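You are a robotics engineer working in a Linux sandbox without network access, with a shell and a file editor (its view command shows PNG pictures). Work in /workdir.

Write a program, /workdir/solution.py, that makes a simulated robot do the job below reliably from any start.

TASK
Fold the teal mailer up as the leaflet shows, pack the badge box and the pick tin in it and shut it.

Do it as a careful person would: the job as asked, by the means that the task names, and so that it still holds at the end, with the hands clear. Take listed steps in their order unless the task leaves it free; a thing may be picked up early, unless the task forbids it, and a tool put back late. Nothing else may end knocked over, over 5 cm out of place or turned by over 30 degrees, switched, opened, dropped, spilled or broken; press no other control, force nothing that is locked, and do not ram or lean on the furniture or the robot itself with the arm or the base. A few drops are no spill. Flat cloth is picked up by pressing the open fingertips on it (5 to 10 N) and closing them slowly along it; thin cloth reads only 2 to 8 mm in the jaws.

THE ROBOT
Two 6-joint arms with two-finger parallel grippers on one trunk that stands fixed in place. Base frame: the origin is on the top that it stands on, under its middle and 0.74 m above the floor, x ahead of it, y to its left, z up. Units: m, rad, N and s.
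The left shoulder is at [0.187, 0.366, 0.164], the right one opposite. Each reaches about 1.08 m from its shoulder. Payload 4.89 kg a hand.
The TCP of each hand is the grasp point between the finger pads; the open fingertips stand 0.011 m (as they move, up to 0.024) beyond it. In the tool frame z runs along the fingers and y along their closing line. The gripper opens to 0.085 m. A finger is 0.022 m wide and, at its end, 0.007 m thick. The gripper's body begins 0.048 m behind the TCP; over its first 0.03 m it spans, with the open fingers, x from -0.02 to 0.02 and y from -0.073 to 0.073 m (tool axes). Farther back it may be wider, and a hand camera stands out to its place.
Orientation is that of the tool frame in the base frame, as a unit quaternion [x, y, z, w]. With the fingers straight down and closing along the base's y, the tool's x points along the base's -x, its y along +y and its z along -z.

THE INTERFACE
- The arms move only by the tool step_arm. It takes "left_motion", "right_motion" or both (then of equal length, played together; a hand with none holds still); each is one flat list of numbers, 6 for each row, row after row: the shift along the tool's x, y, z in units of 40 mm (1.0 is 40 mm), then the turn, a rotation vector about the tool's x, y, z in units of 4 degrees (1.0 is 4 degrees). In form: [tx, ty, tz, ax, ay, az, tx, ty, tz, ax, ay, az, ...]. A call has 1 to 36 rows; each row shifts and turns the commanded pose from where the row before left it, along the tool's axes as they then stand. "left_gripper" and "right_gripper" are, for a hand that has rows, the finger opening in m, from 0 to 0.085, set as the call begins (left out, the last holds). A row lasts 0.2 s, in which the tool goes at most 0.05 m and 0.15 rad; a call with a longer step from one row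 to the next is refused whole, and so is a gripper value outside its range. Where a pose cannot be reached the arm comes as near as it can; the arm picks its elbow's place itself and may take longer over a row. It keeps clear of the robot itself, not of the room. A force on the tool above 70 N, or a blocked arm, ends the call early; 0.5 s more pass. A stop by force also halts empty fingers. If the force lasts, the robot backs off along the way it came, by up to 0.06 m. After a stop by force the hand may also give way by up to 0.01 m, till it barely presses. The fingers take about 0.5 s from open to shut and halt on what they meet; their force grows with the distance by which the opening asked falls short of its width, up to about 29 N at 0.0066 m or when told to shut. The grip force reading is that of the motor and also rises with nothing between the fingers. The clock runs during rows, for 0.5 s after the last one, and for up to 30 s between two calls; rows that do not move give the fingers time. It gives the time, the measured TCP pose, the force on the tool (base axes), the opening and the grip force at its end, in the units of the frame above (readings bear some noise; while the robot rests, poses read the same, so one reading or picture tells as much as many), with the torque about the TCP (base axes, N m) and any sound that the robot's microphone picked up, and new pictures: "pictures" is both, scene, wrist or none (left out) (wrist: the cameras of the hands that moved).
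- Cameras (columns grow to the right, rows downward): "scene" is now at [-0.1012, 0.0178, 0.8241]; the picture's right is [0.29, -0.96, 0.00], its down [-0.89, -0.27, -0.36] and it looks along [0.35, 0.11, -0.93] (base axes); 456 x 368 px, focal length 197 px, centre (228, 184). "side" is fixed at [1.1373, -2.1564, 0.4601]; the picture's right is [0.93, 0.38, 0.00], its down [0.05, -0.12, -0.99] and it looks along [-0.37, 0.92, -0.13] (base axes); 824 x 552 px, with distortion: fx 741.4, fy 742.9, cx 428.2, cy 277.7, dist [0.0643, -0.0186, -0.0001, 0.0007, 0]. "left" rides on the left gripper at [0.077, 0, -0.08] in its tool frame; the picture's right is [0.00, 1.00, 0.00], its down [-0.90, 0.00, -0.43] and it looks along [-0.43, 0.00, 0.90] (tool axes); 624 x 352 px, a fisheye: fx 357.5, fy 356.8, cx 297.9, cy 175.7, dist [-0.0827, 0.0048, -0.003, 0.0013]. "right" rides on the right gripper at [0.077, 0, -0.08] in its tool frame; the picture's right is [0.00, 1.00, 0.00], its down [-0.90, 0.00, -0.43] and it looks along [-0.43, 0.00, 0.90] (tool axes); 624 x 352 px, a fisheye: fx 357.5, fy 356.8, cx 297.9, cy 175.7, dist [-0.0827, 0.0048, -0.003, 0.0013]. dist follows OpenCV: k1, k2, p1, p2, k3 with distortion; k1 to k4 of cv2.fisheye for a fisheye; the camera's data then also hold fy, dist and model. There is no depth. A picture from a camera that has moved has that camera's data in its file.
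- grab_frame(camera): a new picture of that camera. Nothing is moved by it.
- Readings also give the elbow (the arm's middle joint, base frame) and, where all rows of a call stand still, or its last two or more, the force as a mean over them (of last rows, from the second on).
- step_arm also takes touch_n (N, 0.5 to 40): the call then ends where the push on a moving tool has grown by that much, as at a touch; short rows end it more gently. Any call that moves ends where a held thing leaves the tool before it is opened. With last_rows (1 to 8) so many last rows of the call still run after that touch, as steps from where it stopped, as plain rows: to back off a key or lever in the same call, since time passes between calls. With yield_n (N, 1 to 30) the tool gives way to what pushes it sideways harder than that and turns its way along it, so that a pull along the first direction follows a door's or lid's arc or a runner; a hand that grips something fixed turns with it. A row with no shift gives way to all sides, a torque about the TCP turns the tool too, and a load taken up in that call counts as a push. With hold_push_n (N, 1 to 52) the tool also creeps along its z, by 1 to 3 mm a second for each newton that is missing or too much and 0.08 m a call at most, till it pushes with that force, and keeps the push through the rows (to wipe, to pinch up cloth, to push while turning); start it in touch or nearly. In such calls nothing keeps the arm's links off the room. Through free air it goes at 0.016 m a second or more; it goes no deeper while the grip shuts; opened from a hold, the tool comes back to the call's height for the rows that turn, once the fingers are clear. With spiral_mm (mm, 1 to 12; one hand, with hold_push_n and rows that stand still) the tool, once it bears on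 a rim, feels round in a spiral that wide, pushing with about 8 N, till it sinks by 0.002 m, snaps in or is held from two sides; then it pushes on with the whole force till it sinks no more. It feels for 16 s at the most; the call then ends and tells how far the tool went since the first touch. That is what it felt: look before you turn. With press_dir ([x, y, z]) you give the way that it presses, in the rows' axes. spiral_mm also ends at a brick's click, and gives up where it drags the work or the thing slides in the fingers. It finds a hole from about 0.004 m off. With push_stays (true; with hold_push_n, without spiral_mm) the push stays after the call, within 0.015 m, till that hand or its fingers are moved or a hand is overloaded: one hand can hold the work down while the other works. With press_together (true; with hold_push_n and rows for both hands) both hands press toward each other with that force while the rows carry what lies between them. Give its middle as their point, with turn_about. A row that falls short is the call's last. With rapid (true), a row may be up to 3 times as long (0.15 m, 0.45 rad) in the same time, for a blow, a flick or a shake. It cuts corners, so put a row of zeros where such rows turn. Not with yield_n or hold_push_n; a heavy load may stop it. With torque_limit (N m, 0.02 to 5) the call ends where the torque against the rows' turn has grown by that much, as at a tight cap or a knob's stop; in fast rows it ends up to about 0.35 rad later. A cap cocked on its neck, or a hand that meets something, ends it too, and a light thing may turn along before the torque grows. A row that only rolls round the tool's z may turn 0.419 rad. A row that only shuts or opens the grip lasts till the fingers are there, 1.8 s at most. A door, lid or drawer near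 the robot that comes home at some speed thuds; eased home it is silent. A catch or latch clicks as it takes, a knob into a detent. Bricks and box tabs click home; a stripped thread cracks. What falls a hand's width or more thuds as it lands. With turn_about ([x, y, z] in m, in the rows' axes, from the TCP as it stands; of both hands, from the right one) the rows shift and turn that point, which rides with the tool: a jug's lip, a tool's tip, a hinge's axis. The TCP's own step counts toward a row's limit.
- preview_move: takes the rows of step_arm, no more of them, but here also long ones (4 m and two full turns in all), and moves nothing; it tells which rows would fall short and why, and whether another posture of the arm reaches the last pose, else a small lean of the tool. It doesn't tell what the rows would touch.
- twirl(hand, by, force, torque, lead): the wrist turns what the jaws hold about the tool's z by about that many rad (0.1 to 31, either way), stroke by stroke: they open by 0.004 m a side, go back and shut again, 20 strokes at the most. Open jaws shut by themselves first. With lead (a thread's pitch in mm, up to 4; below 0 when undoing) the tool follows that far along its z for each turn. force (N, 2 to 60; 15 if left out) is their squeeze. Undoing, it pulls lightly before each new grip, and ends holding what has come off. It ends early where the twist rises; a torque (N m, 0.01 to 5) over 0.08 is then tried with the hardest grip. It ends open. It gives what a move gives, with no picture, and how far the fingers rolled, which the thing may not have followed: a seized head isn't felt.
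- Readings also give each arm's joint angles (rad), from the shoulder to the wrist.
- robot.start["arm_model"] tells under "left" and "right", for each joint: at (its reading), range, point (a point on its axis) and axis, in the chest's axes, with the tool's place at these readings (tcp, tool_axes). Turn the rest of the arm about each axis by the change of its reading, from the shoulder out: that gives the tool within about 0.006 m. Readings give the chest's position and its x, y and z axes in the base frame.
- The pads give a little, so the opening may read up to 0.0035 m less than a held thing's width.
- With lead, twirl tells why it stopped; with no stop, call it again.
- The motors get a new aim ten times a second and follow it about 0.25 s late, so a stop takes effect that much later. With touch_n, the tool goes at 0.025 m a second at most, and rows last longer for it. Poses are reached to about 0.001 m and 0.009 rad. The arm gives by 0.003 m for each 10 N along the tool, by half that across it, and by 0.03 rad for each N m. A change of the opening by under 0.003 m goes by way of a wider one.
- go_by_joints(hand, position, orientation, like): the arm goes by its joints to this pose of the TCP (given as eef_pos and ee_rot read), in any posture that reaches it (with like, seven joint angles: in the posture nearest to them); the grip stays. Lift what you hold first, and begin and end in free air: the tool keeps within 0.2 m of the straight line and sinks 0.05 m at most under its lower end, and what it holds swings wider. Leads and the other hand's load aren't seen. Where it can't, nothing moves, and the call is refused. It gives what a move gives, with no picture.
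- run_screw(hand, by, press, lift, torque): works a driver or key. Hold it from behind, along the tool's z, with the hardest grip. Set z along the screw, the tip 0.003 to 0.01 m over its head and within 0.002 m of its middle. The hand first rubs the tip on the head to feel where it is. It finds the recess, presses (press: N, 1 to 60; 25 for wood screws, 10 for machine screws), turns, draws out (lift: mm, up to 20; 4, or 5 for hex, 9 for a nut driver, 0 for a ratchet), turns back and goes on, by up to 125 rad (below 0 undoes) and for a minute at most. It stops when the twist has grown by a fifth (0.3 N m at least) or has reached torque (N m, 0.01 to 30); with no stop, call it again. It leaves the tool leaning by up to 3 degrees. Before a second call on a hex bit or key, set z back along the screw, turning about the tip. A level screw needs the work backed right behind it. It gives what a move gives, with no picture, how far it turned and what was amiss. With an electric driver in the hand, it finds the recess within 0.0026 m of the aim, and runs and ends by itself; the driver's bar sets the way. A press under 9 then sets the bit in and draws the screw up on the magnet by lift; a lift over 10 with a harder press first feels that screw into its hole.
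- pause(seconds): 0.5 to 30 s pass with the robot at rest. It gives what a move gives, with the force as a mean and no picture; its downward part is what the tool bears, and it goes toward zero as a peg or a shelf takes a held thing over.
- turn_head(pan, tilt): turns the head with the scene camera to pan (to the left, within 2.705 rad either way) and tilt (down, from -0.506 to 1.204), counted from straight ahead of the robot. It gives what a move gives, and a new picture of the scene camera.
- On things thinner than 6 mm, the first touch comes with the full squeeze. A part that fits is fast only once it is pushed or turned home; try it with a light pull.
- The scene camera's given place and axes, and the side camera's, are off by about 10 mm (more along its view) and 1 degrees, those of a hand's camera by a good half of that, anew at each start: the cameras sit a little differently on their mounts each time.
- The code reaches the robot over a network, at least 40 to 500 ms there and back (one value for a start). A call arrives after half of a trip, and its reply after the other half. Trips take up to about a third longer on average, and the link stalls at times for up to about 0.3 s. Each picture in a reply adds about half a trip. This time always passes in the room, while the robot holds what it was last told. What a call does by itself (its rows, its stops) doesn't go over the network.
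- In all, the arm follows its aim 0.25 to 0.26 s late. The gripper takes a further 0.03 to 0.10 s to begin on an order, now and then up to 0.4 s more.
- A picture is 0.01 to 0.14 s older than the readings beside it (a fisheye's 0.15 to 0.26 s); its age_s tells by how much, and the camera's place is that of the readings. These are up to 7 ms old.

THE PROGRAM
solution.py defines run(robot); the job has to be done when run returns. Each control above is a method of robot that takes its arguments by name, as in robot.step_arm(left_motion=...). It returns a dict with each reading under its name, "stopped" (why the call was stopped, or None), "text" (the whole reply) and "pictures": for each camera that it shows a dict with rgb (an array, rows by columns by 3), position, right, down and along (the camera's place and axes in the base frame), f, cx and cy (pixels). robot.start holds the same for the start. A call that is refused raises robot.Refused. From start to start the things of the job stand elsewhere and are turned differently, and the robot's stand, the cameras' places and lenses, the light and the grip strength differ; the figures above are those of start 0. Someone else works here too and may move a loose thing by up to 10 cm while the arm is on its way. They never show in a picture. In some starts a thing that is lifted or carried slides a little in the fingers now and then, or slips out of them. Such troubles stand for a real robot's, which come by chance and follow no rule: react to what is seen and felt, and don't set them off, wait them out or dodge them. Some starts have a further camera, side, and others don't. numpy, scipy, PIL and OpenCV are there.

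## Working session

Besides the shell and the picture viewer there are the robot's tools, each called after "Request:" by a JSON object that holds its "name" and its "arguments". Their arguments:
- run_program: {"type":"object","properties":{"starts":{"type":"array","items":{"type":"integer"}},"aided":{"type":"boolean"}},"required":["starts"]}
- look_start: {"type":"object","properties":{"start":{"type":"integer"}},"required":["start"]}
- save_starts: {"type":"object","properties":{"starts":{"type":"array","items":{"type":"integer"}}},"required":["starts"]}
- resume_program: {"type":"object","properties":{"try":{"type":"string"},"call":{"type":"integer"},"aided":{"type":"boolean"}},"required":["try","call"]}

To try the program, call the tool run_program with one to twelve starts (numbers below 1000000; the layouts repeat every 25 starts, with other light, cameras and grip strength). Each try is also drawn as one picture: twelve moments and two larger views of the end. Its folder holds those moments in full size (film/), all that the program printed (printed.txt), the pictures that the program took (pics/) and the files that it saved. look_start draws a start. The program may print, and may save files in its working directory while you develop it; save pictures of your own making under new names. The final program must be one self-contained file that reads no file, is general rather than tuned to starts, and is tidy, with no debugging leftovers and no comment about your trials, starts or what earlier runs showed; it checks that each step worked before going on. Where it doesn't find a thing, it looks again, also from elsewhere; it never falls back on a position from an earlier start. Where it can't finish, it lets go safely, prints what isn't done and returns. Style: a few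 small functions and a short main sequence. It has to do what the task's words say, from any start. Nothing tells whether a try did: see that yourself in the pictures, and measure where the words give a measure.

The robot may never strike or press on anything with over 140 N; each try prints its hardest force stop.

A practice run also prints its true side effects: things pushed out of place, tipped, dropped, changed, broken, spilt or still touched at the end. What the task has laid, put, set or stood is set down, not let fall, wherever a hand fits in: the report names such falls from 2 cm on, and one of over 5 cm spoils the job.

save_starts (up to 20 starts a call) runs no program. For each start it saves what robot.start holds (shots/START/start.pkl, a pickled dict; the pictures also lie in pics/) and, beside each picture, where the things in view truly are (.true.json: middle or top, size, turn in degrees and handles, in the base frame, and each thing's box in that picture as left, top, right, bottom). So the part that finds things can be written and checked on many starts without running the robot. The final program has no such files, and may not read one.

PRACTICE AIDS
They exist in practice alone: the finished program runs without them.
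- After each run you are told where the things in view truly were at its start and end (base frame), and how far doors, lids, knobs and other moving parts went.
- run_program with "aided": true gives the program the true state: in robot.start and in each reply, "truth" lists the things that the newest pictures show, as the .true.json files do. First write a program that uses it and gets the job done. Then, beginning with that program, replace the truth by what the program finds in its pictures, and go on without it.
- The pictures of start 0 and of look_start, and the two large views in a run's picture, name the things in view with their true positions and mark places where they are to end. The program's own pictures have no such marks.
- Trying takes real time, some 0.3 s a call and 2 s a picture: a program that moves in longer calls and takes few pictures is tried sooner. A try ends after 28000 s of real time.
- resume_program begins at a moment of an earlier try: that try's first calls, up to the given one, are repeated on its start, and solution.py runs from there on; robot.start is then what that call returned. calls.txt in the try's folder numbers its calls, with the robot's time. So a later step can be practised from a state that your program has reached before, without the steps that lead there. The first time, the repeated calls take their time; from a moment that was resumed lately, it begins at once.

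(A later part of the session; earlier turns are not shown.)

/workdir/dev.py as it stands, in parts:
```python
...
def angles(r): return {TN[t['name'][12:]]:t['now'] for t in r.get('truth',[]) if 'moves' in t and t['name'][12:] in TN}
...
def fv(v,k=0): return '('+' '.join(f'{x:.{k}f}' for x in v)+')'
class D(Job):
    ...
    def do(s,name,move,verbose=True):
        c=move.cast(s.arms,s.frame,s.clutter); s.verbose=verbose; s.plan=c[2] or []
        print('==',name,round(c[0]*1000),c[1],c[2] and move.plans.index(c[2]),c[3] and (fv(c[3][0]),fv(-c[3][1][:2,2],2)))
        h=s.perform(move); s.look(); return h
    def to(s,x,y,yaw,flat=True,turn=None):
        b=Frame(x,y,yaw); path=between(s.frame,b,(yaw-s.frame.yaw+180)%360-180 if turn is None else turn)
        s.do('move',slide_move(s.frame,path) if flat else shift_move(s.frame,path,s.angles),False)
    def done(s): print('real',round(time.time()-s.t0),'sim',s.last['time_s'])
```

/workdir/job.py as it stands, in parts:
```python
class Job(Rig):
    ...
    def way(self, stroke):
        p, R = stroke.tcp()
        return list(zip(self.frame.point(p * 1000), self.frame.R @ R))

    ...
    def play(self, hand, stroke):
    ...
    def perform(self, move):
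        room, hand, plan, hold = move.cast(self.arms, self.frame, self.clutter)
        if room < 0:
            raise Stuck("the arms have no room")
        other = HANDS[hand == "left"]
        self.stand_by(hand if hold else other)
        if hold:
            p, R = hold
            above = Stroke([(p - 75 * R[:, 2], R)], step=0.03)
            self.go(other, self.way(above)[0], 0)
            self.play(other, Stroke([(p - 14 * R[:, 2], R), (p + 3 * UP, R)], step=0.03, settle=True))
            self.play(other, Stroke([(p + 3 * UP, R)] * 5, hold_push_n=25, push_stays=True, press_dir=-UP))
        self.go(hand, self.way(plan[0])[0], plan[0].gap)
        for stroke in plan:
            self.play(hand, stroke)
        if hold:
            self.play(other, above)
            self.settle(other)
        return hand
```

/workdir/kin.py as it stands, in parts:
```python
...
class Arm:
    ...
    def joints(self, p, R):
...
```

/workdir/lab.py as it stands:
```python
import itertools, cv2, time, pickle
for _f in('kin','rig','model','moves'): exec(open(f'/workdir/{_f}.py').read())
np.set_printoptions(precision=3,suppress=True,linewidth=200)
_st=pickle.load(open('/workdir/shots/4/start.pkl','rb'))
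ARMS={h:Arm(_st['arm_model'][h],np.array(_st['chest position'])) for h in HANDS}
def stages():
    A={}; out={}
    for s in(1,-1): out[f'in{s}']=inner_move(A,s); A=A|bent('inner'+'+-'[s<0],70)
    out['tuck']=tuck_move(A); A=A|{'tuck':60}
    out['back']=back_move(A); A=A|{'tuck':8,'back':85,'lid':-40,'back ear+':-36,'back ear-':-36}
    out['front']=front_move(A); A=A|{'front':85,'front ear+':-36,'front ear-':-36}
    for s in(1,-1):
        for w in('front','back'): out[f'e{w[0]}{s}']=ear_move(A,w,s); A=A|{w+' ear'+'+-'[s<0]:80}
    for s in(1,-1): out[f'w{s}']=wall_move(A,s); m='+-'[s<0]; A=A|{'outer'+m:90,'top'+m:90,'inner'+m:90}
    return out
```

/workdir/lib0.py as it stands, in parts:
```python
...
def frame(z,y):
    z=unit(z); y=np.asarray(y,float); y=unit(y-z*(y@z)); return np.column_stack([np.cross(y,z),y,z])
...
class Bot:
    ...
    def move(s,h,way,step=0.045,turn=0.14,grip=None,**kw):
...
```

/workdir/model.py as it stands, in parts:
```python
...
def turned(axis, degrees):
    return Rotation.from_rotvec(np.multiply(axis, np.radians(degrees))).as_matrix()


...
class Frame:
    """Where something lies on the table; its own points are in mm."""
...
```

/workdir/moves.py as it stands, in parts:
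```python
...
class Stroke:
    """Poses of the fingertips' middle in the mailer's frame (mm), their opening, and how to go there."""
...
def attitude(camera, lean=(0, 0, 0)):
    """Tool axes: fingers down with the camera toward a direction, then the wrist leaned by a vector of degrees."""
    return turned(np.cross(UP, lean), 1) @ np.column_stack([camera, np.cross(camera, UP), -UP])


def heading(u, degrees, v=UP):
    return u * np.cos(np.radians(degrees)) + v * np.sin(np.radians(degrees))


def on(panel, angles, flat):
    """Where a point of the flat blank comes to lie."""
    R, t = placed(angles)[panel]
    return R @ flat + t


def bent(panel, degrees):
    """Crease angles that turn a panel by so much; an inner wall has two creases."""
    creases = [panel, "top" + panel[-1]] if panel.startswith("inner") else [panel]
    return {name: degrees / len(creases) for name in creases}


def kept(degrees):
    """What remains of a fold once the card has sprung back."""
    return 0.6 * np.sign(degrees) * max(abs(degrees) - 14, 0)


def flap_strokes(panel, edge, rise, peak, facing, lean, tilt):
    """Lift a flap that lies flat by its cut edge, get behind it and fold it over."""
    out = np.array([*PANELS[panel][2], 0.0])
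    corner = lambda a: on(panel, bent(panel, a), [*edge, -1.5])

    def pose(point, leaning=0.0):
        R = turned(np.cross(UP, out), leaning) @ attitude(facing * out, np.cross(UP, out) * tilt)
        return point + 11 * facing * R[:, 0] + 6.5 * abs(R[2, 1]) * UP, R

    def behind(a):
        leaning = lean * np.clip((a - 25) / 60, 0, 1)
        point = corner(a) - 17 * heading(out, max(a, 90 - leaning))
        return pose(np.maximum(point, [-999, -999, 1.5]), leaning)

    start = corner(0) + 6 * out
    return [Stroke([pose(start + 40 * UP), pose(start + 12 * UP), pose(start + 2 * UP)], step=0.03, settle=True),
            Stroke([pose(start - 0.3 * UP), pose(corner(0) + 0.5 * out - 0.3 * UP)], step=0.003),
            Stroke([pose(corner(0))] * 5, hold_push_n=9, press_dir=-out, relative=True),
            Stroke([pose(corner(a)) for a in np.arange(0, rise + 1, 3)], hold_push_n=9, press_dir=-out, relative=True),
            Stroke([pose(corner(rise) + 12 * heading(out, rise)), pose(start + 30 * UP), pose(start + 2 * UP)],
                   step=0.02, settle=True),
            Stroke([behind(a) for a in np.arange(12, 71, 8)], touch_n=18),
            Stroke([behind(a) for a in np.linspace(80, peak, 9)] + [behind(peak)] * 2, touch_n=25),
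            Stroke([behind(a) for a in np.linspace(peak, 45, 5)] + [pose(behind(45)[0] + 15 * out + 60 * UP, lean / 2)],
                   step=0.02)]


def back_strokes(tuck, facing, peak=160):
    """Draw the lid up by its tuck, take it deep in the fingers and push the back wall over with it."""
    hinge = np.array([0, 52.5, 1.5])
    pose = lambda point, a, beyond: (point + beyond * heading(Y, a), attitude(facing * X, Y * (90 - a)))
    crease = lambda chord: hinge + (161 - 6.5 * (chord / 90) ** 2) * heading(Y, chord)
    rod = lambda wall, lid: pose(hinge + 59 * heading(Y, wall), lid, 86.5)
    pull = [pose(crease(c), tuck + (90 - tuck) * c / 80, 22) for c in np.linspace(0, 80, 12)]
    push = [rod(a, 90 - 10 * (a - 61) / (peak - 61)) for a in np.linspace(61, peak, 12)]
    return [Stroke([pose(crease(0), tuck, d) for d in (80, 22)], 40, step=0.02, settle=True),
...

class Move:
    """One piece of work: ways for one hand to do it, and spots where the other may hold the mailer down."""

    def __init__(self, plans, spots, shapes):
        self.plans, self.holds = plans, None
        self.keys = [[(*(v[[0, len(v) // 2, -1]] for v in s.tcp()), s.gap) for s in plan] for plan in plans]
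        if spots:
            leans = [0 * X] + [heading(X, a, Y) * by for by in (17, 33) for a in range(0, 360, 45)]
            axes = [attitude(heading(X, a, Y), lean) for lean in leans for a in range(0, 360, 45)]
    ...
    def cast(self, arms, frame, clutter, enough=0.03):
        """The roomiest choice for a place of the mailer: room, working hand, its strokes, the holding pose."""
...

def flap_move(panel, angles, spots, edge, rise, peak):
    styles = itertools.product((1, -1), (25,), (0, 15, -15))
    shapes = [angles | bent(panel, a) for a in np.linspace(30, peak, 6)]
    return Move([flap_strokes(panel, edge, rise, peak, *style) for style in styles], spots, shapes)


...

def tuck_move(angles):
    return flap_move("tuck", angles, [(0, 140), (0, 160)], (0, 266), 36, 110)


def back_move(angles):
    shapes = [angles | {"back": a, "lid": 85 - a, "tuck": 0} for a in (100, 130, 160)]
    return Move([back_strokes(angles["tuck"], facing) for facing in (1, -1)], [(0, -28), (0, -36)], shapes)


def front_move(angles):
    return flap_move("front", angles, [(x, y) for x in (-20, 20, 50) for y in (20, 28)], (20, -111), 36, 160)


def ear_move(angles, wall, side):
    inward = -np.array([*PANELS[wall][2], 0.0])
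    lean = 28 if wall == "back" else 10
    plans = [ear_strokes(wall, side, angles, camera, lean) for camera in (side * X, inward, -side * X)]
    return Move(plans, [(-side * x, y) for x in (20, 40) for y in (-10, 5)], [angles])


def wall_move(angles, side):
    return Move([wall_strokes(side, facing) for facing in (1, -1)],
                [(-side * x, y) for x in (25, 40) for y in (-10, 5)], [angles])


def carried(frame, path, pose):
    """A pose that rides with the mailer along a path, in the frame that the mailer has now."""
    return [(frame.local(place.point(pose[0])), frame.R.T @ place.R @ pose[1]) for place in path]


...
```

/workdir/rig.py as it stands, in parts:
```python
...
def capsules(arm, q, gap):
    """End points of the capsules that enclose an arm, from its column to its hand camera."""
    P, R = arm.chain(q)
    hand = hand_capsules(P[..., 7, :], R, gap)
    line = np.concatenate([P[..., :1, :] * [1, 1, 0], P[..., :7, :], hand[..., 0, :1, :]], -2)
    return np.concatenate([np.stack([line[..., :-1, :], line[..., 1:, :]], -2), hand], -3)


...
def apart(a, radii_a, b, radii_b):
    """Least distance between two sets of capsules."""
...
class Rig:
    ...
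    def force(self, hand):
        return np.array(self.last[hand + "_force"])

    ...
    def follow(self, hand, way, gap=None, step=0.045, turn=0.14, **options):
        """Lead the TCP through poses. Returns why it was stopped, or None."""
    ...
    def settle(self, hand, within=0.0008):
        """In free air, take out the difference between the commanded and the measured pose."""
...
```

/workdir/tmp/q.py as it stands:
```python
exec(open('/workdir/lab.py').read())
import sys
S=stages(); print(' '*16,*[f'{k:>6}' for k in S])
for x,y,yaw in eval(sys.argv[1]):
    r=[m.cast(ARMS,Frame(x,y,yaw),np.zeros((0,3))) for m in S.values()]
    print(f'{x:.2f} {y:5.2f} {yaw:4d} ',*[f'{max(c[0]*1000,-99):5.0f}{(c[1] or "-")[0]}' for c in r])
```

```bash
cd /workdir; python3 - <<'E'
s=open('moves.py').read()
a=s.index('def bent'); b=s.index('class Move')
mid='''def kept(degrees):
    """What remains of a fold once the card has sprung back."""
    return 0.6 * np.sign(degrees) * max(abs(degrees) - 14, 0)


class Finger:
    """The shut fingers at work on a flap: out points to its free edge, tilt leans them along its crease."""

    def __init__(self, out, camera, tilt=0):
        self.out, self.upright = out, attitude(camera, np.cross(UP, out) * tilt)
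        self.half = np.abs(out @ self.upright[:, :2]) @ [11, 6.5]
        self.rise = np.abs(self.upright[2, :2]) @ [11, 6.5]

    def at(self, point, lean=0.0, gap=0.0):
        """The pose that has the leading edge of the fingertips at a point, but not below the table."""
        turn = turned(np.cross(UP, self.out), lean)
        point = np.maximum(point, [-999, -999, 2 * self.half * np.sin(np.radians(lean)) + (0.8 if lean else -0.3)])
        return point + turn @ ((self.half + gap / 2) * self.out + self.rise * UP), turn @ self.upright

    def behind(self, edge, slope, lean, depth=17):
        """The pose that bears on a flap from behind, given its free edge and its slope."""
        return self.at(edge - depth * heading(self.out, max(slope, 90 - lean)), lean)

    def pry(self, edge, rise):
        """Press on the cut edge of a flat flap and lift it until it stays off the table."""
        out, start = self.out, edge(0) + 6 * self.out
        push = dict(hold_push_n=9, press_dir=-out, relative=True)
        return [Stroke([self.at(start + z * UP) for z in (40, 12, 2)], step=0.03, settle=True),
                Stroke([self.at(start - UP), self.at(edge(0) + 0.5 * out - UP)], step=0.003),
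                Stroke([self.at(edge(0))] * 5, **push),
                Stroke([self.at(edge(a)) for a in np.arange(0, rise + 1, 3)], **push),
                Stroke([self.at(edge(rise) + 12 * heading(out, rise)), self.at(start + 6 * out + 35 * UP)], step=0.02)]

    def scoop(self, edge, lean):
        """Come down beside a lifted edge."""
        return Stroke([self.at(edge * [1, 1, 0] + d * self.out + z * UP, lean) for d, z in ((16, 40), (8, 0))],
                      step=0.02, settle=True)


def ramp(value, *corners):
    return float(np.interp(value, corners[::2], corners[1::2]))


def front_strokes(x, camera, tilt):
    finger = Finger(-Y, camera, tilt)
    edge = lambda a: on("front", {"front": a}, [x, -111, -1.5])
    behind = lambda a: finger.behind(edge(a), a, ramp(a, 25, 1, 85, 25))
    return finger.pry(edge, 39) + [
        finger.scoop(edge(0), 1),
        Stroke([behind(a) for a in np.arange(12, 71, 8)], touch_n=18),
        Stroke([behind(a) for a in np.linspace(80, 160, 9)] + [behind(160)] * 2, touch_n=30),
        Stroke([behind(a) for a in np.linspace(160, 70, 5)] + [finger.at(edge(70) - 15 * Y + 30 * UP, 20)], step=0.02)]


def tuck_strokes(camera, tilt):
    return Finger(Y, camera, tilt).pry(lambda a: on("tuck", {"tuck": a}, [0, 266, -1.5]), 45)


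def back_strokes(tuck, camera, tilt, last_lean):
    """Get under the tuck and turn lid and back wall over like a page."""
    finger = Finger(Y, camera, tilt)
    edge = lambda a, sag: on("tuck", {"back": a, "lid": 10 * sag, "tuck": tuck + 3 * sag}, [0, 266, -1.5])

    def behind(a, sag=1.0):
        return finger.behind(edge(a, sag), a + tuck + 13 * sag, ramp(a, 15, 35, 70, 15, 130, last_lean), 22)

    return [finger.scoop(edge(0, 0), 35),
            Stroke([finger.behind(edge(0, 0), 0, 35, 10), behind(3, 0.3), behind(7, 0.6), behind(12)], touch_n=15),
            Stroke([behind(a) for a in np.linspace(12, 160, 18)] + [behind(160)] * 2, step=0.025),
            Stroke([behind(a, ramp(a, 85, 0, 160, 1)) for a in np.linspace(160, 72, 9)]
                   + [finger.at(edge(72, 0) + 15 * Y + 30 * UP, 15)], step=0.03)]


def ear_strokes(wall, side, angles, camera, outward, forward, peak=145):
    """Sweep an ear into the box with the shut fingers."""
    panel, inward = f"{wall} ear{'+' if side > 0 else '-'}", -np.array([*PANELS[wall][2], 0.0])
    root = on(wall, angles, [side * 79.5, 0, 0] - inward * 72)

    def pose(a, height=0):
        R = attitude(camera, side * X * ramp(a, 45, outward, 110, outward / 3) - Y * ramp(a, 20, 0, 90, forward))
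        push = heading(side * X, a + 90, inward)
        half = 11 * abs(push @ R[:, 0]) + 7.5 * abs(push @ R[:, 1]) + 1.5
        return root + 37 * heading(side * X, a, inward) - half * push - height * R[:, 2], R

    first = angles.get(panel, 0) - 20
    return [Stroke([pose(first, 70), pose(first)], step=0.02),
            Stroke([pose(a) for a in np.linspace(first, peak, 14)] + [pose(peak)] * 2, step=0.012),
            Stroke([pose(a) for a in np.linspace(peak, 70, 5)] + [pose(70, 70)], step=0.02)]


def wall_strokes(side, camera, tilt):
    """Raise a side wall, roll its inner wall over with one finger and squeeze the two together."""
    out, mark = side * X, "+-"[side < 0]
    finger = Finger(out, camera, tilt)
    edge = lambda outer, top, inner: on("inner" + mark, {"outer" + mark: outer, "top" + mark: top,
                                                          "inner" + mark: inner}, [side * 206.5, 0, -1.5])
    behind = lambda a: finger.behind(edge(a, 22, 6), a + 28, 30, ramp(a, 0, 18, 70, 30))
    fork = lambda x, z, lean, gap: finger.at(x * out + z * UP - 6.5 * heading(out, -lean), lean, gap)
    return finger.pry(lambda a: edge(0, max(a - 15, a / 2), min(15, a / 2)), 60) + [
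        finger.scoop(edge(0, 0, 0), 30),
        Stroke([finger.behind(edge(0, 18, 0), 0, 30, 10)] + [behind(a) for a in (4, 10, 18)], touch_n=15),
        Stroke([behind(a) for a in np.linspace(18, 66, 6)], step=0.015),
        Stroke([fork(92, 102, 30, 58)] * 2, 58),
        Stroke([fork(*key, 58) for key in ((78, 106, 30), (62, 102, 30), (48, 94, 28), (38, 82, 22), (33, 68, 15))],
               58, touch_n=20),
        Stroke([fork(29, 58, 8, 58), fork(28.5, 48, 0, 58)], 58, touch_n=20),
        Stroke([fork(38.5, 38, 0, 48)] * 2, 48),
        Stroke([fork(48.5, 31, 0, 38)] * 2, 38),
        Stroke([fork(58.5, 26, 0, 28)] * 2, 28),
        Stroke([fork(67, 22, 0, 19)] * 2, 19),
        Stroke([fork(75, 22, 0, 9.5)] * 5, 0),
        Stroke([fork(75, z, 0, 9.5) for z in (22, 22, 90)], 30, step=0.02)]


'''
c=s.index('def flap_move'); d=s.index('def carried')
low='''def tuck_move(angles):
    styles = itertools.product((X, -X, Y, -Y), (0, 15, -15))
    return Move([tuck_strokes(*style) for style in styles], [(0, 0), (0, 80), (0, 140)], [angles])


def back_move(angles):
    styles = itertools.product((X, -X), (0, 15, -15), (15, -15))
    shapes = [angles | {"back": a, "lid": 10} for a in (100, 120, 140, 160)]
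    return Move([back_strokes(angles["tuck"], *style) for style in styles], [(137, -20), (-137, -20)], shapes)


def front_move(angles, side):
    styles = itertools.product((Y, -Y), (0, -15 * side))
    shapes = [angles | {"front": a} for a in (90, 125, 160)]
    return Move([front_strokes(side * 66, *style) for style in styles], [(side * 105, 25), (side * 120, 20)], shapes)


def ear_move(angles, wall, side):
    outward, forward = (30, 20) if wall == "back" else (10, 0)
    plans = [ear_strokes(wall, side, angles, heading(side * X, a, -Y), outward, forward) for a in (0, 45, 90)]
    return Move(plans, [(-side * x, y) for x in (20, 45) for y in (-20, -5)], [angles])


def wall_move(angles, side):
    return Move([wall_strokes(side, -Y, tilt) for tilt in (-8 * side,)],
                [(-side * x, y) for x in (25, 40) for y in (-20, -5)], [angles])


'''
open('moves.py','w').write(s[:a]+mid+s[b:c]+low+s[d:])
s=open('job.py').read()
s=s.replace("""            self.play(other, above)
            self.settle(other)
""","""            self.follow(other, self.way(above), step=0.03)
            self.aim[other] = self.pose(other)
""")
open('job.py','w').write(s)
s=open('lab.py').read()
s=s[:s.index('def stages')]+'''def stages():
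    A={}; out={}
    out['tuck']=tuck_move(A); A=A|{'tuck':18}
    out['back']=back_move(A); A=A|{'back':85,'back ear+':-36,'back ear-':-36}
    out['f+']=front_move(A,1); out['f-']=front_move(A,-1); A=A|{'front':85,'front ear+':-36,'front ear-':-36}
    for s in(1,-1):
        for w in('front','back'): out[f'e{w[0]}{s}']=ear_move(A,w,s); A=A|{w+' ear'+'+-'[s<0]:80}
    for s in(1,-1): out[f'w{s}']=wall_move(A,s); m='+-'[s<0]; A=A|{'outer'+m:90,'top'+m:90,'inner'+m:90}
    return out
'''
open('lab.py','w').write(s)
E
python3 tmp/q.py '[(.3,0,112),(.3,0,95),(.3,0.03,90),(.3,0.03,75),(.28,0.05,70),(.31,0.05,74),(.25,0.1,80),(.26,.05,75),(.32,.05,75),(.32,0.1,75),(.32,.05,60),(.2,0,60),(.2,0,90),(.2,0,30)]'
```

```text
                   tuck   back     f+     f-    ef1    eb1   ef-1   eb-1     w1    w-1
0.30  0.00  112     22r    30r    30r    30l    30l    10l    30r    30r   -99-   -99-
0.30  0.00   95    -99-   -99-    30r    30l    30l     2l    30r    10r   -99-   -99-
0.30  0.03   90    -99-   -99-    30r    30l    30l   -99-    30r    17r   -99-   -99-
0.30  0.03   75     17l    24l    30r    30l    30l    19l    30r    18r   -99-   -99-
0.28  0.05   70     30l    30l    30r    30l    30l    18l    30r    27r   -99-   -99-
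0.31  0.05   74     30l    27l    30r    30l    30l    22l    30r    28r   -99-   -99-
0.25  0.10   80     30l    30l    30r    30l    30l   -99-    30r    25r   -99-   -99-
0.26  0.05   75     27l    30l    30r    30l    30l     3l    30r    21r   -99-   -99-
0.32  0.05   75     30l    28l    30r    30l    30l    24l    30r    29r   -99-     1r
0.32  0.10   75     22l    30l    30r    30l    30l    19l    30r    30r   -99-    13r
0.32  0.05   60     30l     6l    30r    30l    30l    30l    30r    30r   -99-   -99-
0.20  0.00   60     30l     9l    30r    22l    30l    17l    30r   -99-   -99-   -99-
0.20  0.00   90    -99-   -99-    30r    30l    30l   -99-    30r   -99-   -99-   -99-
0.20  0.00   30      4l   -99-    30r    15l    30l    30l    30r   -99-    22l     7r
```

```bash
cd /workdir; cat >> lab.py <<'E'
def why(move,frame,plans=None):
    for h in HANDS:
        for i,keys in enumerate(move.keys):
            if plans and i not in plans: continue
            p,R=(np.concatenate([k[j] for k in keys]) for j in(0,1)); A=ARMS[h]
            q=A.joints(frame.point(p*1000),frame.R@R); L=capsules(A,q,max(k[2] for k in keys))
            lim=np.minimum(q-A.range[:,0],A.range[:,1]-q)
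            print(h,i,'nan',np.isnan(q).any(1).sum(),'lim',np.degrees(np.nanmin(lim,0)).round(),'roll',np.degrees([np.nanmin(q[:,5]),np.nanmax(q[:,5])]).round(),'post %.0f own %.0f'%(1000*np.nanmin(apart(L[:,2:],LINK_RADII[2:],POST,POST_RADII)),1000*np.nanmin(apart(L[:,6:],LINK_RADII[6:],L[:,:3],LINK_RADII[:3]))))
E
python3 -c "
exec(open('lab.py').read())
print(np.degrees(ARMS['left'].range).round())
S=stages()
for f in[(.31,.05,74),(.2,0,90),(.25,0,90)]:
  for k in('w1','w-1'): print(f,k); why(S[k],Frame(*f))
"
```

```text
[[-170.  170.]
 [ -95.  112.]
 [   2.  164.]
 [ -66.  273.]
 [-170.  170.]
 [-175.  175.]]
(0.31, 0.05, 74) w1
left 0 nan 0 lim [140.  89.  25. 139.  78.  -3.] roll [-178.  175.] post 187 own 147
right 0 nan 0 lim [114.  39.  10. 121.  77.  57.] roll [-118. -106.] post 53 own 272
(0.31, 0.05, 74) w-1
left 0 nan 0 lim [105.  67.  47. 146.  64.  22.] roll [-153. -125.] post 46 own 239
right 0 nan 0 lim [130.  62.  -1. 118.  85.   1.] roll [-174. -124.] post 177 own -11
(0.2, 0, 90) w1
left 0 nan 0 lim [125.  43.  -1. 136.  82.  -5.] roll [-171.  180.] post 108 own -7
right 0 nan 0 lim [102.  61.  46. 142.  74.  49.] roll [-126. -109.] post 22 own 236
(0.2, 0, 90) w-1
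left 0 nan 0 lim [102.  61.  46. 142.  74.  49.] roll [-126. -109.] post 22 own 236
right 0 nan 0 lim [125.  43.  -1. 136.  82.  -5.] roll [-171.  180.] post 107 own -7
(0.25, 0, 90) w1
left 0 nan 0 lim [130.  64.   4. 137.  82.  -4.] roll [-174.  179.] post 129 own 22
right 0 nan 0 lim [106.  59.  49. 141.  73.  45.] roll [-130. -112.] post 37 own 246
(0.25, 0, 90) w-1
left 0 nan 0 lim [106.  59.  49. 141.  73.  45.] roll [-130. -112.] post 37 own 246
right 0 nan 0 lim [130.  64.   4. 137.  82.  -4.] roll [-174.  179.] post 128 own 22
```

```bash
cd /workdir; cat > tmp/map.py <<'E'
exec(open('/workdir/lab.py').read())
import sys
from multiprocessing import Pool
S=stages(); names=sys.argv[1].split(','); xs=eval(sys.argv[2]); ys=eval(sys.argv[3])
def row(a):
    n,x=a
    return f'{x:6.2f} '+' | '.join(''.join((lambda v:'.' if v<3 else str(int(v//10)))(min(S[k].cast(ARMS,Frame(x,y,a),np.zeros((0,3)))[0] for k in n.split('&'))*1000) for a in range(0,360,15)) for y in ys)
with Pool(2) as P:
  for n in names:
    print(n.ljust(6),' | '.join(['0 1 2 3 4 5 6 7 8 9 0 1 ']*len(ys)),ys)
    for r in P.map(row,[(n,x) for x in xs]): print(r)
E
export OMP_NUM_THREADS=1; python3 tmp/map.py 'tuck,back,eb1,ef1,w1' '(0.16,0.2,0.25,0.3)' '(-0.1,0,0.1)'
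```

```text
tuck   0 1 2 3 4 5 6 7 8 9 0 1  | 0 1 2 3 4 5 6 7 8 9 0 1  | 0 1 2 3 4 5 6 7 8 9 0 1  (-0.1, 0, 0.1)
  0.16 3231.23331...23333333333 | ..133323331..33333333333 | ...13332.132333333333332
  0.20 3332..233...033333333333 | 2.0331.1330.233333333333 | 0...332..222333333333333
  0.25 3332..122...233333333333 | 31.331.133.1333333333333 | 2...221..233333333333333
  0.30 3333..111..1333333333333 | 330232.23203333333333333 | 31..111..333333333333333
back   0 1 2 3 4 5 6 7 8 9 0 1  | 0 1 2 3 4 5 6 7 8 9 0 1  | 0 1 2 3 4 5 6 7 8 9 0 1  (-0.1, 0, 0.1)
  0.16 .....13311...21..2321133 | ...010.010...1222...2221 | ...11331.....3312232..12
  0.20 0..0..332....33203333333 | ...102.201...33330.03333 | ....233..0..033333330233
  0.25 2..0..331...133333333333 | 2...11.11...233333233333 | 1...133..0..233333333333
  0.30 3..1..33....333333333333 | 3...32.23...333333333333 | 3....33..1..333333333333
eb1    0 1 2 3 4 5 6 7 8 9 0 1  | 0 1 2 3 4 5 6 7 8 9 0 1  | 0 1 2 3 4 5 6 7 8 9 0 1  (-0.1, 0, 0.1)
  0.16 323331...............022 | 12330...............1111 | 3221...............23333
  0.20 3333331..............122 | 33331..............12322 | 3333..............233333
  0.25 33333331............1333 | 333330..0........0133333 | 33332...........03333333
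  0.30 333333332..1.......13333 | 3333320011....0022333333 | 333331........1133333333
ef1    0 1 2 3 4 5 6 7 8 9 0 1  | 0 1 2 3 4 5 6 7 8 9 0 1  | 0 1 2 3 4 5 6 7 8 9 0 1  (-0.1, 0, 0.1)
  0.16 323222331......10....122 | 12333333321.......32200. | 2122320.....10......2323
  0.20 3332233331.....100..0222 | 333333333330.....1333322 | 333333100...12.....13333
  0.25 333233333321011110002333 | 3333333333330...13333333 | 3333333210..1221.1333333
  0.30 333333333333333221123333 | 333333333333332333333333 | 333333332211133333333333
w1     0 1 2 3 4 5 6 7 8 9 0 1  | 0 1 2 3 4 5 6 7 8 9 0 1  | 0 1 2 3 4 5 6 7 8 9 0 1  (-0.1, 0, 0.1)
  0.16 22....................01 | 011.......1.........1... | 1010.......12.......1122
  0.20 22............0.....1002 | 112.......0.........2111 | 2111.......02......01122
  0.25 321................02212 | 223................13221 | 2223........2......11122
  0.30 322....0.....0.....23323 | 2330.......0.......33332 | 3333........2.....022223
```

```bash
cd /workdir; python3 - <<'E'
s=open('moves.py').read()
a=s.index('def back_strokes'); b=s.index('def ear_strokes')
s=s[:a]+'''def back_strokes(tuck, camera, tilt, last_lean):
    """Get behind the lifted tuck and turn lid and back wall over like a page."""
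    finger = Finger(Y, camera, tilt)
    edge = lambda *a: on("tuck", dict(zip(("back", "lid", "tuck"), a)), [0, 266, -1.5])
    behind = lambda *a: finger.behind(edge(*a), sum(a), ramp(a[0], 70, 1, 130, last_lean), ramp(a[0], 0, 17, 60, 24))
    over = lambda a, sag=1.0: behind(a, 10 * sag, ramp(a, 20, 36, 70, tuck + 5 * sag))
    return [finger.scoop(edge(0, 0, 0), 1),
            Stroke([behind(0, 0, tuck), behind(0, 2, 30), behind(3, 6, 36), over(8), over(14)], touch_n=18),
            Stroke([over(a) for a in np.linspace(14, 160, 18)] + [over(160)] * 2, step=0.025),
            Stroke([over(a, ramp(a, 85, 0, 160, 1)) for a in np.linspace(160, 72, 9)]
                   + [finger.at(edge(72, 0, tuck) + 15 * Y + 30 * UP)], step=0.03)]


'''+s[b:]
a=s.index('def wall_strokes'); b=s.index('class Move')
s=s[:a]+'''def wall_strokes(side, facing):
    """Raise a side wall, roll its inner wall over with one finger and squeeze the two together."""
    out, creases = side * X, [name + "+-"[side < 0] for name in ("outer", "top", "inner")]
    rolled = lambda degrees: Finger(out, heading(facing * out, degrees, -Y), -8 * side)
    edge = lambda *a: on(creases[2], dict(zip(creases, a)), [side * 206.5, 0, -1.5])
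    behind = lambda *a: rolled(ramp(a[0], 18, 0, 48, 90)).behind(edge(*a), sum(a), 1)
    fork = lambda x, z, gap: rolled(90).at((x - 6.5) * out + z * UP, 0, gap)
    return rolled(0).pry(lambda a: edge(0, max(a - 15, a / 2), min(15, a / 2)), 57) + [
        rolled(0).scoop(edge(0, 0, 0), 1),
        Stroke([behind(0, 17, 0), behind(1, 26, 5), behind(5, 32, 8), behind(11, 33, 8), behind(18, 33, 8)], touch_n=18),
        Stroke([behind(a, 32, 8) for a in np.linspace(18, 60, 8)], step=0.015),
        Stroke([fork(104, 96, 58)] * 2, 58),
        Stroke([fork(*key, 58) for key in ((85, 102), (62, 101), (48, 93), (38, 81), (32, 67))], 58, touch_n=20),
        Stroke([fork(29, 58, 58), fork(28.5, 48, 58)], 58, touch_n=20),
        Stroke([fork(38.5, 38, 48)] * 2, 48),
        Stroke([fork(48.5, 31, 38)] * 2, 38),
        Stroke([fork(58.5, 26, 28)] * 2, 28),
        Stroke([fork(67, 22, 19)] * 2, 19),
        Stroke([fork(75, 22, 9.5)] * 5, 0),
        Stroke([fork(75, z, 9.5) for z in (22, 22, 90)], 30, step=0.02)]


'''+s[b:]
s=s.replace("itertools.product((X, -X), (0, 15, -15), (15, -15))","itertools.product((Y, -Y), (0, 15, -15), (1, 20))")
s=s.replace("[wall_strokes(side, -Y, tilt) for tilt in (-8 * side,)]","[wall_strokes(side, facing) for facing in (1, -1)]")
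open('moves.py','w').write(s)
E
export OMP_NUM_THREADS=1; python3 tmp/map.py 'back,w1' '(0.16,0.2,0.25,0.3)' '(-0.1,0,0.1)'; python3 tmp/q.py '[(.3,0.03,75),(.28,0.05,70),(.31,0.05,74),(.26,.05,75),(.32,.05,75),(.3,0,90),(.2,0,90)]'
```

```text
back   0 1 2 3 4 5 6 7 8 9 0 1  | 0 1 2 3 4 5 6 7 8 9 0 1  | 0 1 2 3 4 5 6 7 8 9 0 1  (-0.1, 0, 0.1)
  0.16 312..03311..031.02233333 | ..010...010..333.....333 | 0..11330..21333333220.13
  0.20 322...233...033323333333 | 2..31...13..233320.02333 | 0...332...22333333332333
  0.25 3321..122..0233333333333 | 30.22...22.0333333333333 | 20..221..123333333333333
  0.30 3332..111..2333333333333 | 32022...2202333333333333 | 32..111..233333333333333
w1     0 1 2 3 4 5 6 7 8 9 0 1  | 0 1 2 3 4 5 6 7 8 9 0 1  | 0 1 2 3 4 5 6 7 8 9 0 1  (-0.1, 0, 0.1)
  0.16 22..1111..............01 | 011.021..0..........1... | 1010.......1.......01122
  0.20 22..11121.....1.....0002 | 112..220.0......0..12111 | 2111.......0.....0111122
  0.25 321.11233....31....02212 | 223..332112....21.023221 | 2223..1.........12211122
  0.30 332.023332...31....23333 | 2330.233212...0311233332 | 3333..11...01...33222223
                   tuck   back     f+     f-    ef1    eb1   ef-1   eb-1     w1    w-1
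0.30  0.03   75     17l     9l    30r    30l    30l    19l    30r    18r     7l    23r
0.28  0.05   70     30l    29l    30r    30l    30l    18l    30r    27r   -99-    23r
0.31  0.05   74     30l    26l    30r    30l    30l    22l    30r    28r   -99-    23r
0.26  0.05   75     27l     8l    30r    30l    30l     3l    30r    21r     6l    23r
0.32  0.05   75     30l    23l    30r    30l    30l    24l    30r    29r   -99-    23r
0.30  0.00   90    -99-   -99-    30r    30l    30l     5l    30r     5r    30l    23r
0.20  0.00   90    -99-   -99-    30r    30l    30l   -99-    30r   -99-    26l    23r
```

```bash
cd /workdir; cat > solution.py <<'E'
exec(open('/workdir/dev.py').read())
def run(robot):
    x=D(robot)
    x.to(0.30,0.05,71)
    x.do('tuck',tuck_move(x.angles))
    x.do('back',back_move(x.angles))
    x.do('front',front_move(x.angles,1))
    for s in(1,-1):
        for w in('front','back'): x.do(f'ear {w} {s}',ear_move(x.angles,w,s))
    x.to(0.28,0,90,False)
    x.do('w+',wall_move(x.angles,1))
    x.done()
E
```

```text
(no output)
```

Request:
{"name": "run_program", "arguments": {"starts": [4], "aided": true}}

```text
start 4: the program crashed; ended at 37 s after 22 calls; force stops 1, the hardest at 70 N; side effects: mailer is still touched; picture: runs/026_start4/film.png
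truly, at the start (base frame, m): teal mailer middle [0.301, 0.001, 0.002], turned 112.0 degrees; badge box middle [0.221, -0.269, 0.009], turned -117.0 degrees; teal mailer inside top [0.297, 0.0, 0.003], turned 112.0 degrees; pick tin middle [0.378, 0.355, 0.008], turned -39.0 degrees; teal mailer left inner wall middle [0.369, -0.163, 0.002], turned to 0.0 degrees (shut 90.0, open 0.0); teal mailer left front ear middle [0.415, -0.063, 0.002], turned to -0.0 degrees (shut 90.0, open 0.0); teal mailer left wall top middle [0.357, -0.133, 0.002], turned to 0.0 degrees (shut 90.0, open 0.0); teal mailer left outer wall middle [0.344, -0.103, 0.002], turned to -0.0 degrees (shut 90.0, open 0.0); teal mailer left back ear middle [0.266, -0.124, 0.002], turned to 0.0 degrees (shut 90.0, open 0.0); teal mailer front wall middle [0.377, 0.033, 0.002], turned to 0.0 degrees (shut 90.0, open 0.0)
truly, at the end (base frame, m): teal mailer middle [0.301, 0.051, 0.002], turned 72.0 degrees; badge box middle [0.221, -0.269, 0.009], turned -117.0 degrees; teal mailer inside top [0.297, 0.052, 0.003], turned 72.0 degrees; pick tin middle [0.378, 0.355, 0.008], turned -39.0 degrees; teal mailer tuck flap middle [0.074, 0.125, 0.002], turned to -0.0 degrees (shut 90.0, open 0.0); teal mailer front wall middle [0.378, 0.025, 0.002], turned to 0.1 degrees (shut 90.0, open 0.0); teal mailer back wall middle [0.223, 0.076, 0.002], turned to 0.0 degrees (shut 90.0, open 0.0); teal mailer lid middle [0.146, 0.101, 0.002], turned to 0.1 degrees (shut 90.0, open 0.0); teal mailer right outer wall middle [0.336, 0.158, 0.002], turned to 0.0 degrees (shut 90.0, open 0.0); teal mailer left outer wall middle [0.265, -0.057, 0.002], turned to 0.3 degrees (shut 90.0, open 0.0); teal mailer right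 front ear middle [0.41, 0.123, 0.002], turned to 0.0 degrees (shut 90.0, open 0.0); teal mailer left front ear middle [0.345, -0.072, 0.002], turned to 0.3 degrees (shut 90.0, open 0.0); teal mailer right back ear middle [0.256, 0.173, 0.002], turned to 0.0 degrees (shut 90.0, open 0.0); teal mailer left back ear middle [0.192, -0.022, 0.002], turned to 0.2 degrees (shut 90.0, open 0.0); teal mailer left lid wing middle [0.117, 0.013, 0.002], turned to 0.1 degrees (shut 90.0, open 0.0); teal mailer right lid wing middle [0.175, 0.19, 0.002], turned to 0.0 degrees (shut 90.0, open 0.0)
truly, parts that move: teal mailer left inner wall turns from 90 (shut) to 0 (open) degrees: 0 at the start, 0 to 0 on the way, 0 at the end; teal mailer left front ear turns from 90 (shut) to 0 (open) degrees: -0 at the start, -0 to 0.3 on the way, 0.3 at the end; teal mailer left wall top turns from 90 (shut) to 0 (open) degrees: 0 at the start, 0 to 0 on the way, 0 at the end; teal mailer left outer wall turns from 90 (shut) to 0 (open) degrees: -0 at the start, -0 to 0.3 on the way, 0.3 at the end; teal mailer left back ear turns from 90 (shut) to 0 (open) degrees: 0 at the start, 0 to 0.2 on the way, 0.2 at the end; teal mailer front wall turns from 90 (shut) to 0 (open) degrees: 0 at the start, 0 to 0.1 on the way, 0.1 at the end; teal mailer left lid wing turns from 90 (shut) to 0 (open) degrees: 0 at the start, 0 to 0.1 on the way, 0.1 at the end; teal mailer right outer wall turns from 90 (shut) to 0 (open) degrees: -0 at the start, -0 to -0 on the way, 0 at the end
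M (0.301 0.001) 112.3  t=0
== move 30 left 2 None
M (0.301 0.050) 71.9  t=16
== tuck 30 left 0 ('(0 0 3)', '(-0.00 -0.00)')
H r (0 -1 2) g0 F(-5 1 25)  
0 l (-0 279 1) g0 F(-0 1 0)  
1 l (-0 274 -0) g0 F(0 -0 0)  
Traceback (most recent call last):
  File "solution.py", line 5, in run
    x.do('tuck',tuck_move(x.angles))
    ~~~~^^^^^^^^^^^^^^^^^^^^^^^^^^^^
  File "<string>", line 48, in do
  File "<string>", line 49, in perform
  File "<string>", line 41, in play
  File "<string>", line 31, in play
<run_path>.Stuck: the left hand was stopped: stopped in row 3 (left hand): the force on the tool passed its limit at 70 N (the readings are from after the stop); the commanded pose is now the measured one
```

```bash
cd /workdir; tail -5 runs/026_start4/calls.txt | cut -c1-400; tail -3 runs/026_start4/printed.txt | head -1; grep -n "^2 l" runs/026_start4/printed.txt; ls runs/026_start4/film
```

```text
18 32.6 s step_arm
19 33.9 s step_arm
20 34.7 s step_arm
21 35.5 s step_arm
22 37.0 s step_arm
  File "<string>", line 41, in play
00_0s.png
01_0s.png
02_0s.png
03_6s.png
04_11s.png
05_16s.png
06_16s.png
07_17s.png
08_24s.png
09_33s.png
10_33s.png
11_37s.png
```

```bash
cd /workdir; cat > solution.py <<'E'
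exec(open('/workdir/dev.py').read())
def run(robot):
    x=D(robot); x.plan=[]; h='left'; x.gap[h]=0
    R=attitude(X)
    def to(y,z,R=R,**k):
        why=x.follow(h,x.way(Stroke([((0,y,z),R)])),0,step=0.003,**k)
        print(y,z,fv(x.at(h),1),fv(x.frame.R.T@x.force(h),1),round(x.last['left_finger_gap']*1000,1),why and why[:60])
    for z in(2,1,0.5,0,-0.5,-1,-1.5,2): to(279,z)
    for z in(1.2,0.3,-0.5):
        for y in(279,276,274,273,272.5,272,279): to(y,z)
    x.done()
E
```

```text
(no output)
```

Request:
{"name": "resume_program", "arguments": {"try": "026_start4", "call": 21, "aided": true}}

```text
start 4: the program ran to its end; ended at 62 s after 30 calls; force stops 0; side effects: mailer is still touched; picture: runs/027_start4/film.png
truly, at the start (base frame, m): teal mailer middle [0.301, 0.001, 0.002], turned 112.0 degrees; badge box middle [0.221, -0.269, 0.009], turned -117.0 degrees; teal mailer inside top [0.297, 0.0, 0.003], turned 112.0 degrees; pick tin middle [0.378, 0.355, 0.008], turned -39.0 degrees; teal mailer left inner wall middle [0.369, -0.163, 0.002], turned to 0.0 degrees (shut 90.0, open 0.0); teal mailer left front ear middle [0.415, -0.063, 0.002], turned to -0.0 degrees (shut 90.0, open 0.0); teal mailer left wall top middle [0.357, -0.133, 0.002], turned to 0.0 degrees (shut 90.0, open 0.0); teal mailer left outer wall middle [0.344, -0.103, 0.002], turned to -0.0 degrees (shut 90.0, open 0.0); teal mailer left back ear middle [0.266, -0.124, 0.002], turned to 0.0 degrees (shut 90.0, open 0.0); teal mailer front wall middle [0.377, 0.033, 0.002], turned to 0.0 degrees (shut 90.0, open 0.0)
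truly, at the end (base frame, m): teal mailer middle [0.3, 0.051, 0.002], turned 72.0 degrees; badge box middle [0.221, -0.269, 0.009], turned -117.0 degrees; teal mailer inside top [0.297, 0.052, 0.003], turned 72.0 degrees; pick tin middle [0.378, 0.355, 0.008], turned -39.0 degrees; teal mailer tuck flap middle [0.074, 0.127, 0.002], turned to -0.0 degrees (shut 90.0, open 0.0); teal mailer front wall middle [0.378, 0.025, 0.002], turned to 0.2 degrees (shut 90.0, open 0.0); teal mailer back wall middle [0.223, 0.077, 0.002], turned to 0.0 degrees (shut 90.0, open 0.0); teal mailer right outer wall middle [0.336, 0.158, 0.002], turned to 0.2 degrees (shut 90.0, open 0.0); teal mailer left outer wall middle [0.265, -0.056, 0.002], turned to 0.2 degrees (shut 90.0, open 0.0); teal mailer lid middle [0.146, 0.102, 0.002], turned to 0.1 degrees (shut 90.0, open 0.0); teal mailer right front ear middle [0.409, 0.123, 0.002], turned to 0.0 degrees (shut 90.0, open 0.0); teal mailer left front ear middle [0.344, -0.072, 0.002], turned to 0.0 degrees (shut 90.0, open 0.0); teal mailer right back ear middle [0.257, 0.174, 0.002], turned to 0.0 degrees (shut 90.0, open 0.0); teal mailer left back ear middle [0.191, -0.021, 0.002], turned to 0.1 degrees (shut 90.0, open 0.0); teal mailer right wall top middle [0.347, 0.189, 0.002], turned to -0.0 degrees (shut 90.0, open 0.0); teal mailer left wall top middle [0.254, -0.087, 0.002], turned to 0.0 degrees (shut 90.0, open 0.0)
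truly, parts that move: teal mailer left inner wall turns from 90 (shut) to 0 (open) degrees: 0 at the start, 0 to 0 on the way, 0 at the end; teal mailer left front ear turns from 90 (shut) to 0 (open) degrees: -0 at the start, -0 to 0.1 on the way, 0 at the end; teal mailer left wall top turns from 90 (shut) to 0 (open) degrees: 0 at the start, 0 to 0 on the way, 0 at the end; teal mailer left outer wall turns from 90 (shut) to 0 (open) degrees: -0 at the start, -0 to 0.2 on the way, 0.2 at the end; teal mailer left back ear turns from 90 (shut) to 0 (open) degrees: 0 at the start, 0 to 0.2 on the way, 0.1 at the end; teal mailer front wall turns from 90 (shut) to 0 (open) degrees: 0 at the start, 0 to 0.2 on the way, 0.2 at the end; teal mailer left lid wing turns from 90 (shut) to 0 (open) degrees: 0 at the start, 0 to 0.2 on the way, 0.2 at the end; teal mailer right outer wall turns from 90 (shut) to 0 (open) degrees: -0 at the start, -0 to 0.2 on the way, 0.2 at the end
M (0.300 0.051) 71.5  t=35
279 2 (0.5 279.5 2.3) (0.1 1.1 0.1) 0.0 None
279 1 (-0.2 280.2 1.0) (0.6 0.0 0.2) 0.0 None
279 0.5 (-0.2 280.2 1.0) (-0.5 -1.3 0.6) 0.0 None
279 0 (0.3 279.2 0.3) (1.0 -0.5 -0.2) 0.0 None
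279 -0.5 (-0.4 280.0 -0.2) (0.4 0.9 3.0) 0.0 None
279 -1 (-0.4 280.0 -0.2) (-0.7 -0.8 1.7) 0.0 None
279 -1.5 (-0.4 280.0 -0.2) (-0.4 -0.3 2.8) 0.0 None
279 2 (0.1 280.4 2.3) (0.9 -0.2 -0.5) 0.0 None
279 1.2 (-0.5 280.0 1.5) (0.2 1.4 -0.3) 0.0 None
276 1.2 (-0.3 276.0 1.6) (0.0 0.2 0.1) 0.0 None
274 1.2 (-0.8 274.8 1.7) (0.2 -0.3 0.3) 0.0 None
273 1.2 (-0.8 273.2 1.7) (-0.3 1.1 0.2) 0.0 None
272.5 1.2 (-0.8 273.3 1.7) (0.0 -1.0 0.4) 0.0 None
272 1.2 (-0.8 273.3 1.7) (-0.1 0.3 1.5) 0.0 None
279 1.2 (-1.2 279.6 1.4) (0.5 0.9 0.3) 0.0 None
279 0.3 (-1.1 279.5 0.5) (0.5 1.3 0.5) 0.0 None
276 0.3 (-0.7 277.6 0.6) (-0.1 0.1 0.1) 0.0 None
274 0.3 (-0.5 275.1 0.3) (0.4 -0.3 0.4) 0.0 None
273 0.3 (-0.6 273.5 0.4) (-0.6 -0.4 -0.6) 0.0 None
272.5 0.3 (-1.4 273.1 1.3) (0.2 0.1 0.1) 0.0 None
272 0.3 (-0.4 272.4 0.9) (-0.6 -0.5 0.5) 0.0 None
279 0.3 (-0.5 279.1 0.9) (-0.1 -0.3 -0.1) 0.0 None
279 -0.5 (-0.5 279.0 -0.0) (-0.1 0.5 0.1) 0.0 None
276 -0.5 (-0.2 276.7 -0.2) (-0.2 -0.3 -0.7) 0.0 None
274 -0.5 (-0.0 274.5 -0.4) (0.1 0.3 0.3) 0.0 None
273 -0.5 (-0.2 273.1 -0.1) (0.3 -0.4 -0.2) 0.0 None
272.5 -0.5 (-0.2 273.1 -0.2) (0.0 -0.1 0.3) 0.0 None
272 -0.5 (-0.2 273.1 -0.2) (1.1 0.1 3.4) 0.0 None
279 -0.5 (-0.6 279.0 -0.1) (0.9 -0.1 2.3) 0.0 None
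real 52 sim 61.7
```

```bash
cd /workdir; python3 - <<'E'
s=open('moves.py').read()
s=s.replace("+ (0.8 if lean else -0.3)])","+ 1.0])")
a=s.index('        return [Stroke([self.at(start + z * UP)'); b=s.index('    def scoop')
s=s[:a]+'''        return [Stroke([self.at(start + z * UP) for z in (40, 12, 3)], step=0.03, settle=True),
                Stroke([self.at(start), self.at(edge(0) + out)], step=0.003, settle=True),
                Stroke([self.at(edge(0))] * 5, **push),
                Stroke([self.at(edge(a) + heading(out, a + 90)) for a in np.arange(0, rise + 1, 3)], **push),
                Stroke([self.at(edge(rise) + 12 * heading(out, rise)), self.at(start + 6 * out + 35 * UP)], step=0.02)]

'''+s[b:]
s=s.replace("((16, 40), (8, 0))","((16, 40), (8, 3))")
open('moves.py','w').write(s)
E
cat > solution.py <<'E'
exec(open('/workdir/dev.py').read())
def run(robot):
    x=D(robot)
    x.to(0.30,0.05,71)
    x.do('tuck',tuck_move(x.angles))
    x.do('back',back_move(x.angles))
    x.do('front',front_move(x.angles,1))
    for s in(1,-1):
        for w in('front','back'): x.do(f'ear {w} {s}',ear_move(x.angles,w,s))
    x.to(0.28,0,90,False)
    x.do('w+',wall_move(x.angles,1))
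    x.done()
E
```

```text
(no output)
```

Request:
{"name": "run_program", "arguments": {"starts": [4], "aided": true}}

```text
start 4: the program crashed; ended at 39 s after 20 calls; force stops 0; side effects: mailer is still touched; picture: runs/028_start4/film.png
truly, at the start (base frame, m): teal mailer middle [0.301, 0.001, 0.002], turned 112.0 degrees; badge box middle [0.221, -0.269, 0.009], turned -117.0 degrees; teal mailer inside top [0.297, 0.0, 0.003], turned 112.0 degrees; pick tin middle [0.378, 0.355, 0.008], turned -39.0 degrees; teal mailer left inner wall middle [0.369, -0.163, 0.002], turned to 0.0 degrees (shut 90.0, open 0.0); teal mailer left front ear middle [0.415, -0.063, 0.002], turned to -0.0 degrees (shut 90.0, open 0.0); teal mailer left wall top middle [0.357, -0.133, 0.002], turned to 0.0 degrees (shut 90.0, open 0.0); teal mailer left outer wall middle [0.344, -0.103, 0.002], turned to -0.0 degrees (shut 90.0, open 0.0); teal mailer left back ear middle [0.266, -0.124, 0.002], turned to 0.0 degrees (shut 90.0, open 0.0); teal mailer front wall middle [0.377, 0.033, 0.002], turned to 0.0 degrees (shut 90.0, open 0.0)
truly, at the end (base frame, m): teal mailer middle [0.302, 0.049, 0.002], turned 72.0 degrees; badge box middle [0.221, -0.269, 0.009], turned -117.0 degrees; teal mailer inside top [0.298, 0.05, 0.003], turned 72.0 degrees; pick tin middle [0.378, 0.355, 0.008], turned -39.0 degrees; teal mailer tuck flap middle [0.074, 0.122, 0.002], turned to -0.1 degrees (shut 90.0, open 0.0); teal mailer lid middle [0.147, 0.099, 0.002], turned to -0.0 degrees (shut 90.0, open 0.0); teal mailer front wall middle [0.379, 0.024, 0.002], turned to 0.1 degrees (shut 90.0, open 0.0); teal mailer back wall middle [0.223, 0.074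, 0.002], turned to 0.0 degrees (shut 90.0, open 0.0); teal mailer left outer wall middle [0.267, -0.059, 0.002], turned to 0.0 degrees (shut 90.0, open 0.0); teal mailer right outer wall middle [0.336, 0.157, 0.002], turned to 0.0 degrees (shut 90.0, open 0.0); teal mailer right lid wing middle [0.175, 0.188, 0.002], turned to 0.1 degrees (shut 90.0, open 0.0); teal mailer left lid wing middle [0.118, 0.01, 0.002], turned to 0.0 degrees (shut 90.0, open 0.0); teal mailer left back ear middle [0.193, -0.024, 0.002], turned to 0.0 degrees (shut 90.0, open 0.0); teal mailer left front ear middle [0.347, -0.074, 0.002], turned to 0.0 degrees (shut 90.0, open 0.0); teal mailer right back ear middle [0.256, 0.172, 0.002], turned to 0.0 degrees (shut 90.0, open 0.0); teal mailer right front ear middle [0.41, 0.122, 0.002], turned to 0.0 degrees (shut 90.0, open 0.0)
truly, parts that move: teal mailer left inner wall turns from 90 (shut) to 0 (open) degrees: 0 at the start, 0 to 0 on the way, 0 at the end; teal mailer left front ear turns from 90 (shut) to 0 (open) degrees: -0 at the start, -0 to -0 on the way, 0 at the end; teal mailer left wall top turns from 90 (shut) to 0 (open) degrees: 0 at the start, 0 to 0 on the way, 0 at the end; teal mailer left outer wall turns from 90 (shut) to 0 (open) degrees: -0 at the start, -0 to -0 on the way, 0 at the end; teal mailer left back ear turns from 90 (shut) to 0 (open) degrees: 0 at the start, 0 to 0 on the way, 0 at the end; teal mailer front wall turns from 90 (shut) to 0 (open) degrees: 0 at the start, 0 to 0.1 on the way, 0.1 at the end; teal mailer left lid wing turns from 90 (shut) to 0 (open) degrees: 0 at the start, 0 to 0 on the way, 0 at the end; teal mailer right outer wall turns from 90 (shut) to 0 (open) degrees: -0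 at the start, -0 to -0 on the way, 0 at the end
M (0.301 0.001) 112.3  t=0
== move 30 left 2 None
M (0.301 0.049) 72.0  t=15
== tuck 30 left 0 ('(0 0 3)', '(-0.00 -0.00)')
H r (-0 0 2) g0 F(-7 2 26)  
0 l (-0 279 3) g0 F(-0 1 -0)  
1 l (-0 274 1) g0 F(-0 -0 0)  
2 l (-1 267 2) g0 F(-0 3 7)  
3 l (0 219 37) g0 F(-0 0 1)  
Traceback (most recent call last):
  File "solution.py", line 5, in run
    x.do('tuck',tuck_move(x.angles))
    ~~~~^^^^^^^^^^^^^^^^^^^^^^^^^^^^
  File "<string>", line 48, in do
  File "<string>", line 49, in perform
  File "<string>", line 41, in play
  File "<string>", line 31, in play
<run_path>.Stuck: the left hand was stopped: fell short
```

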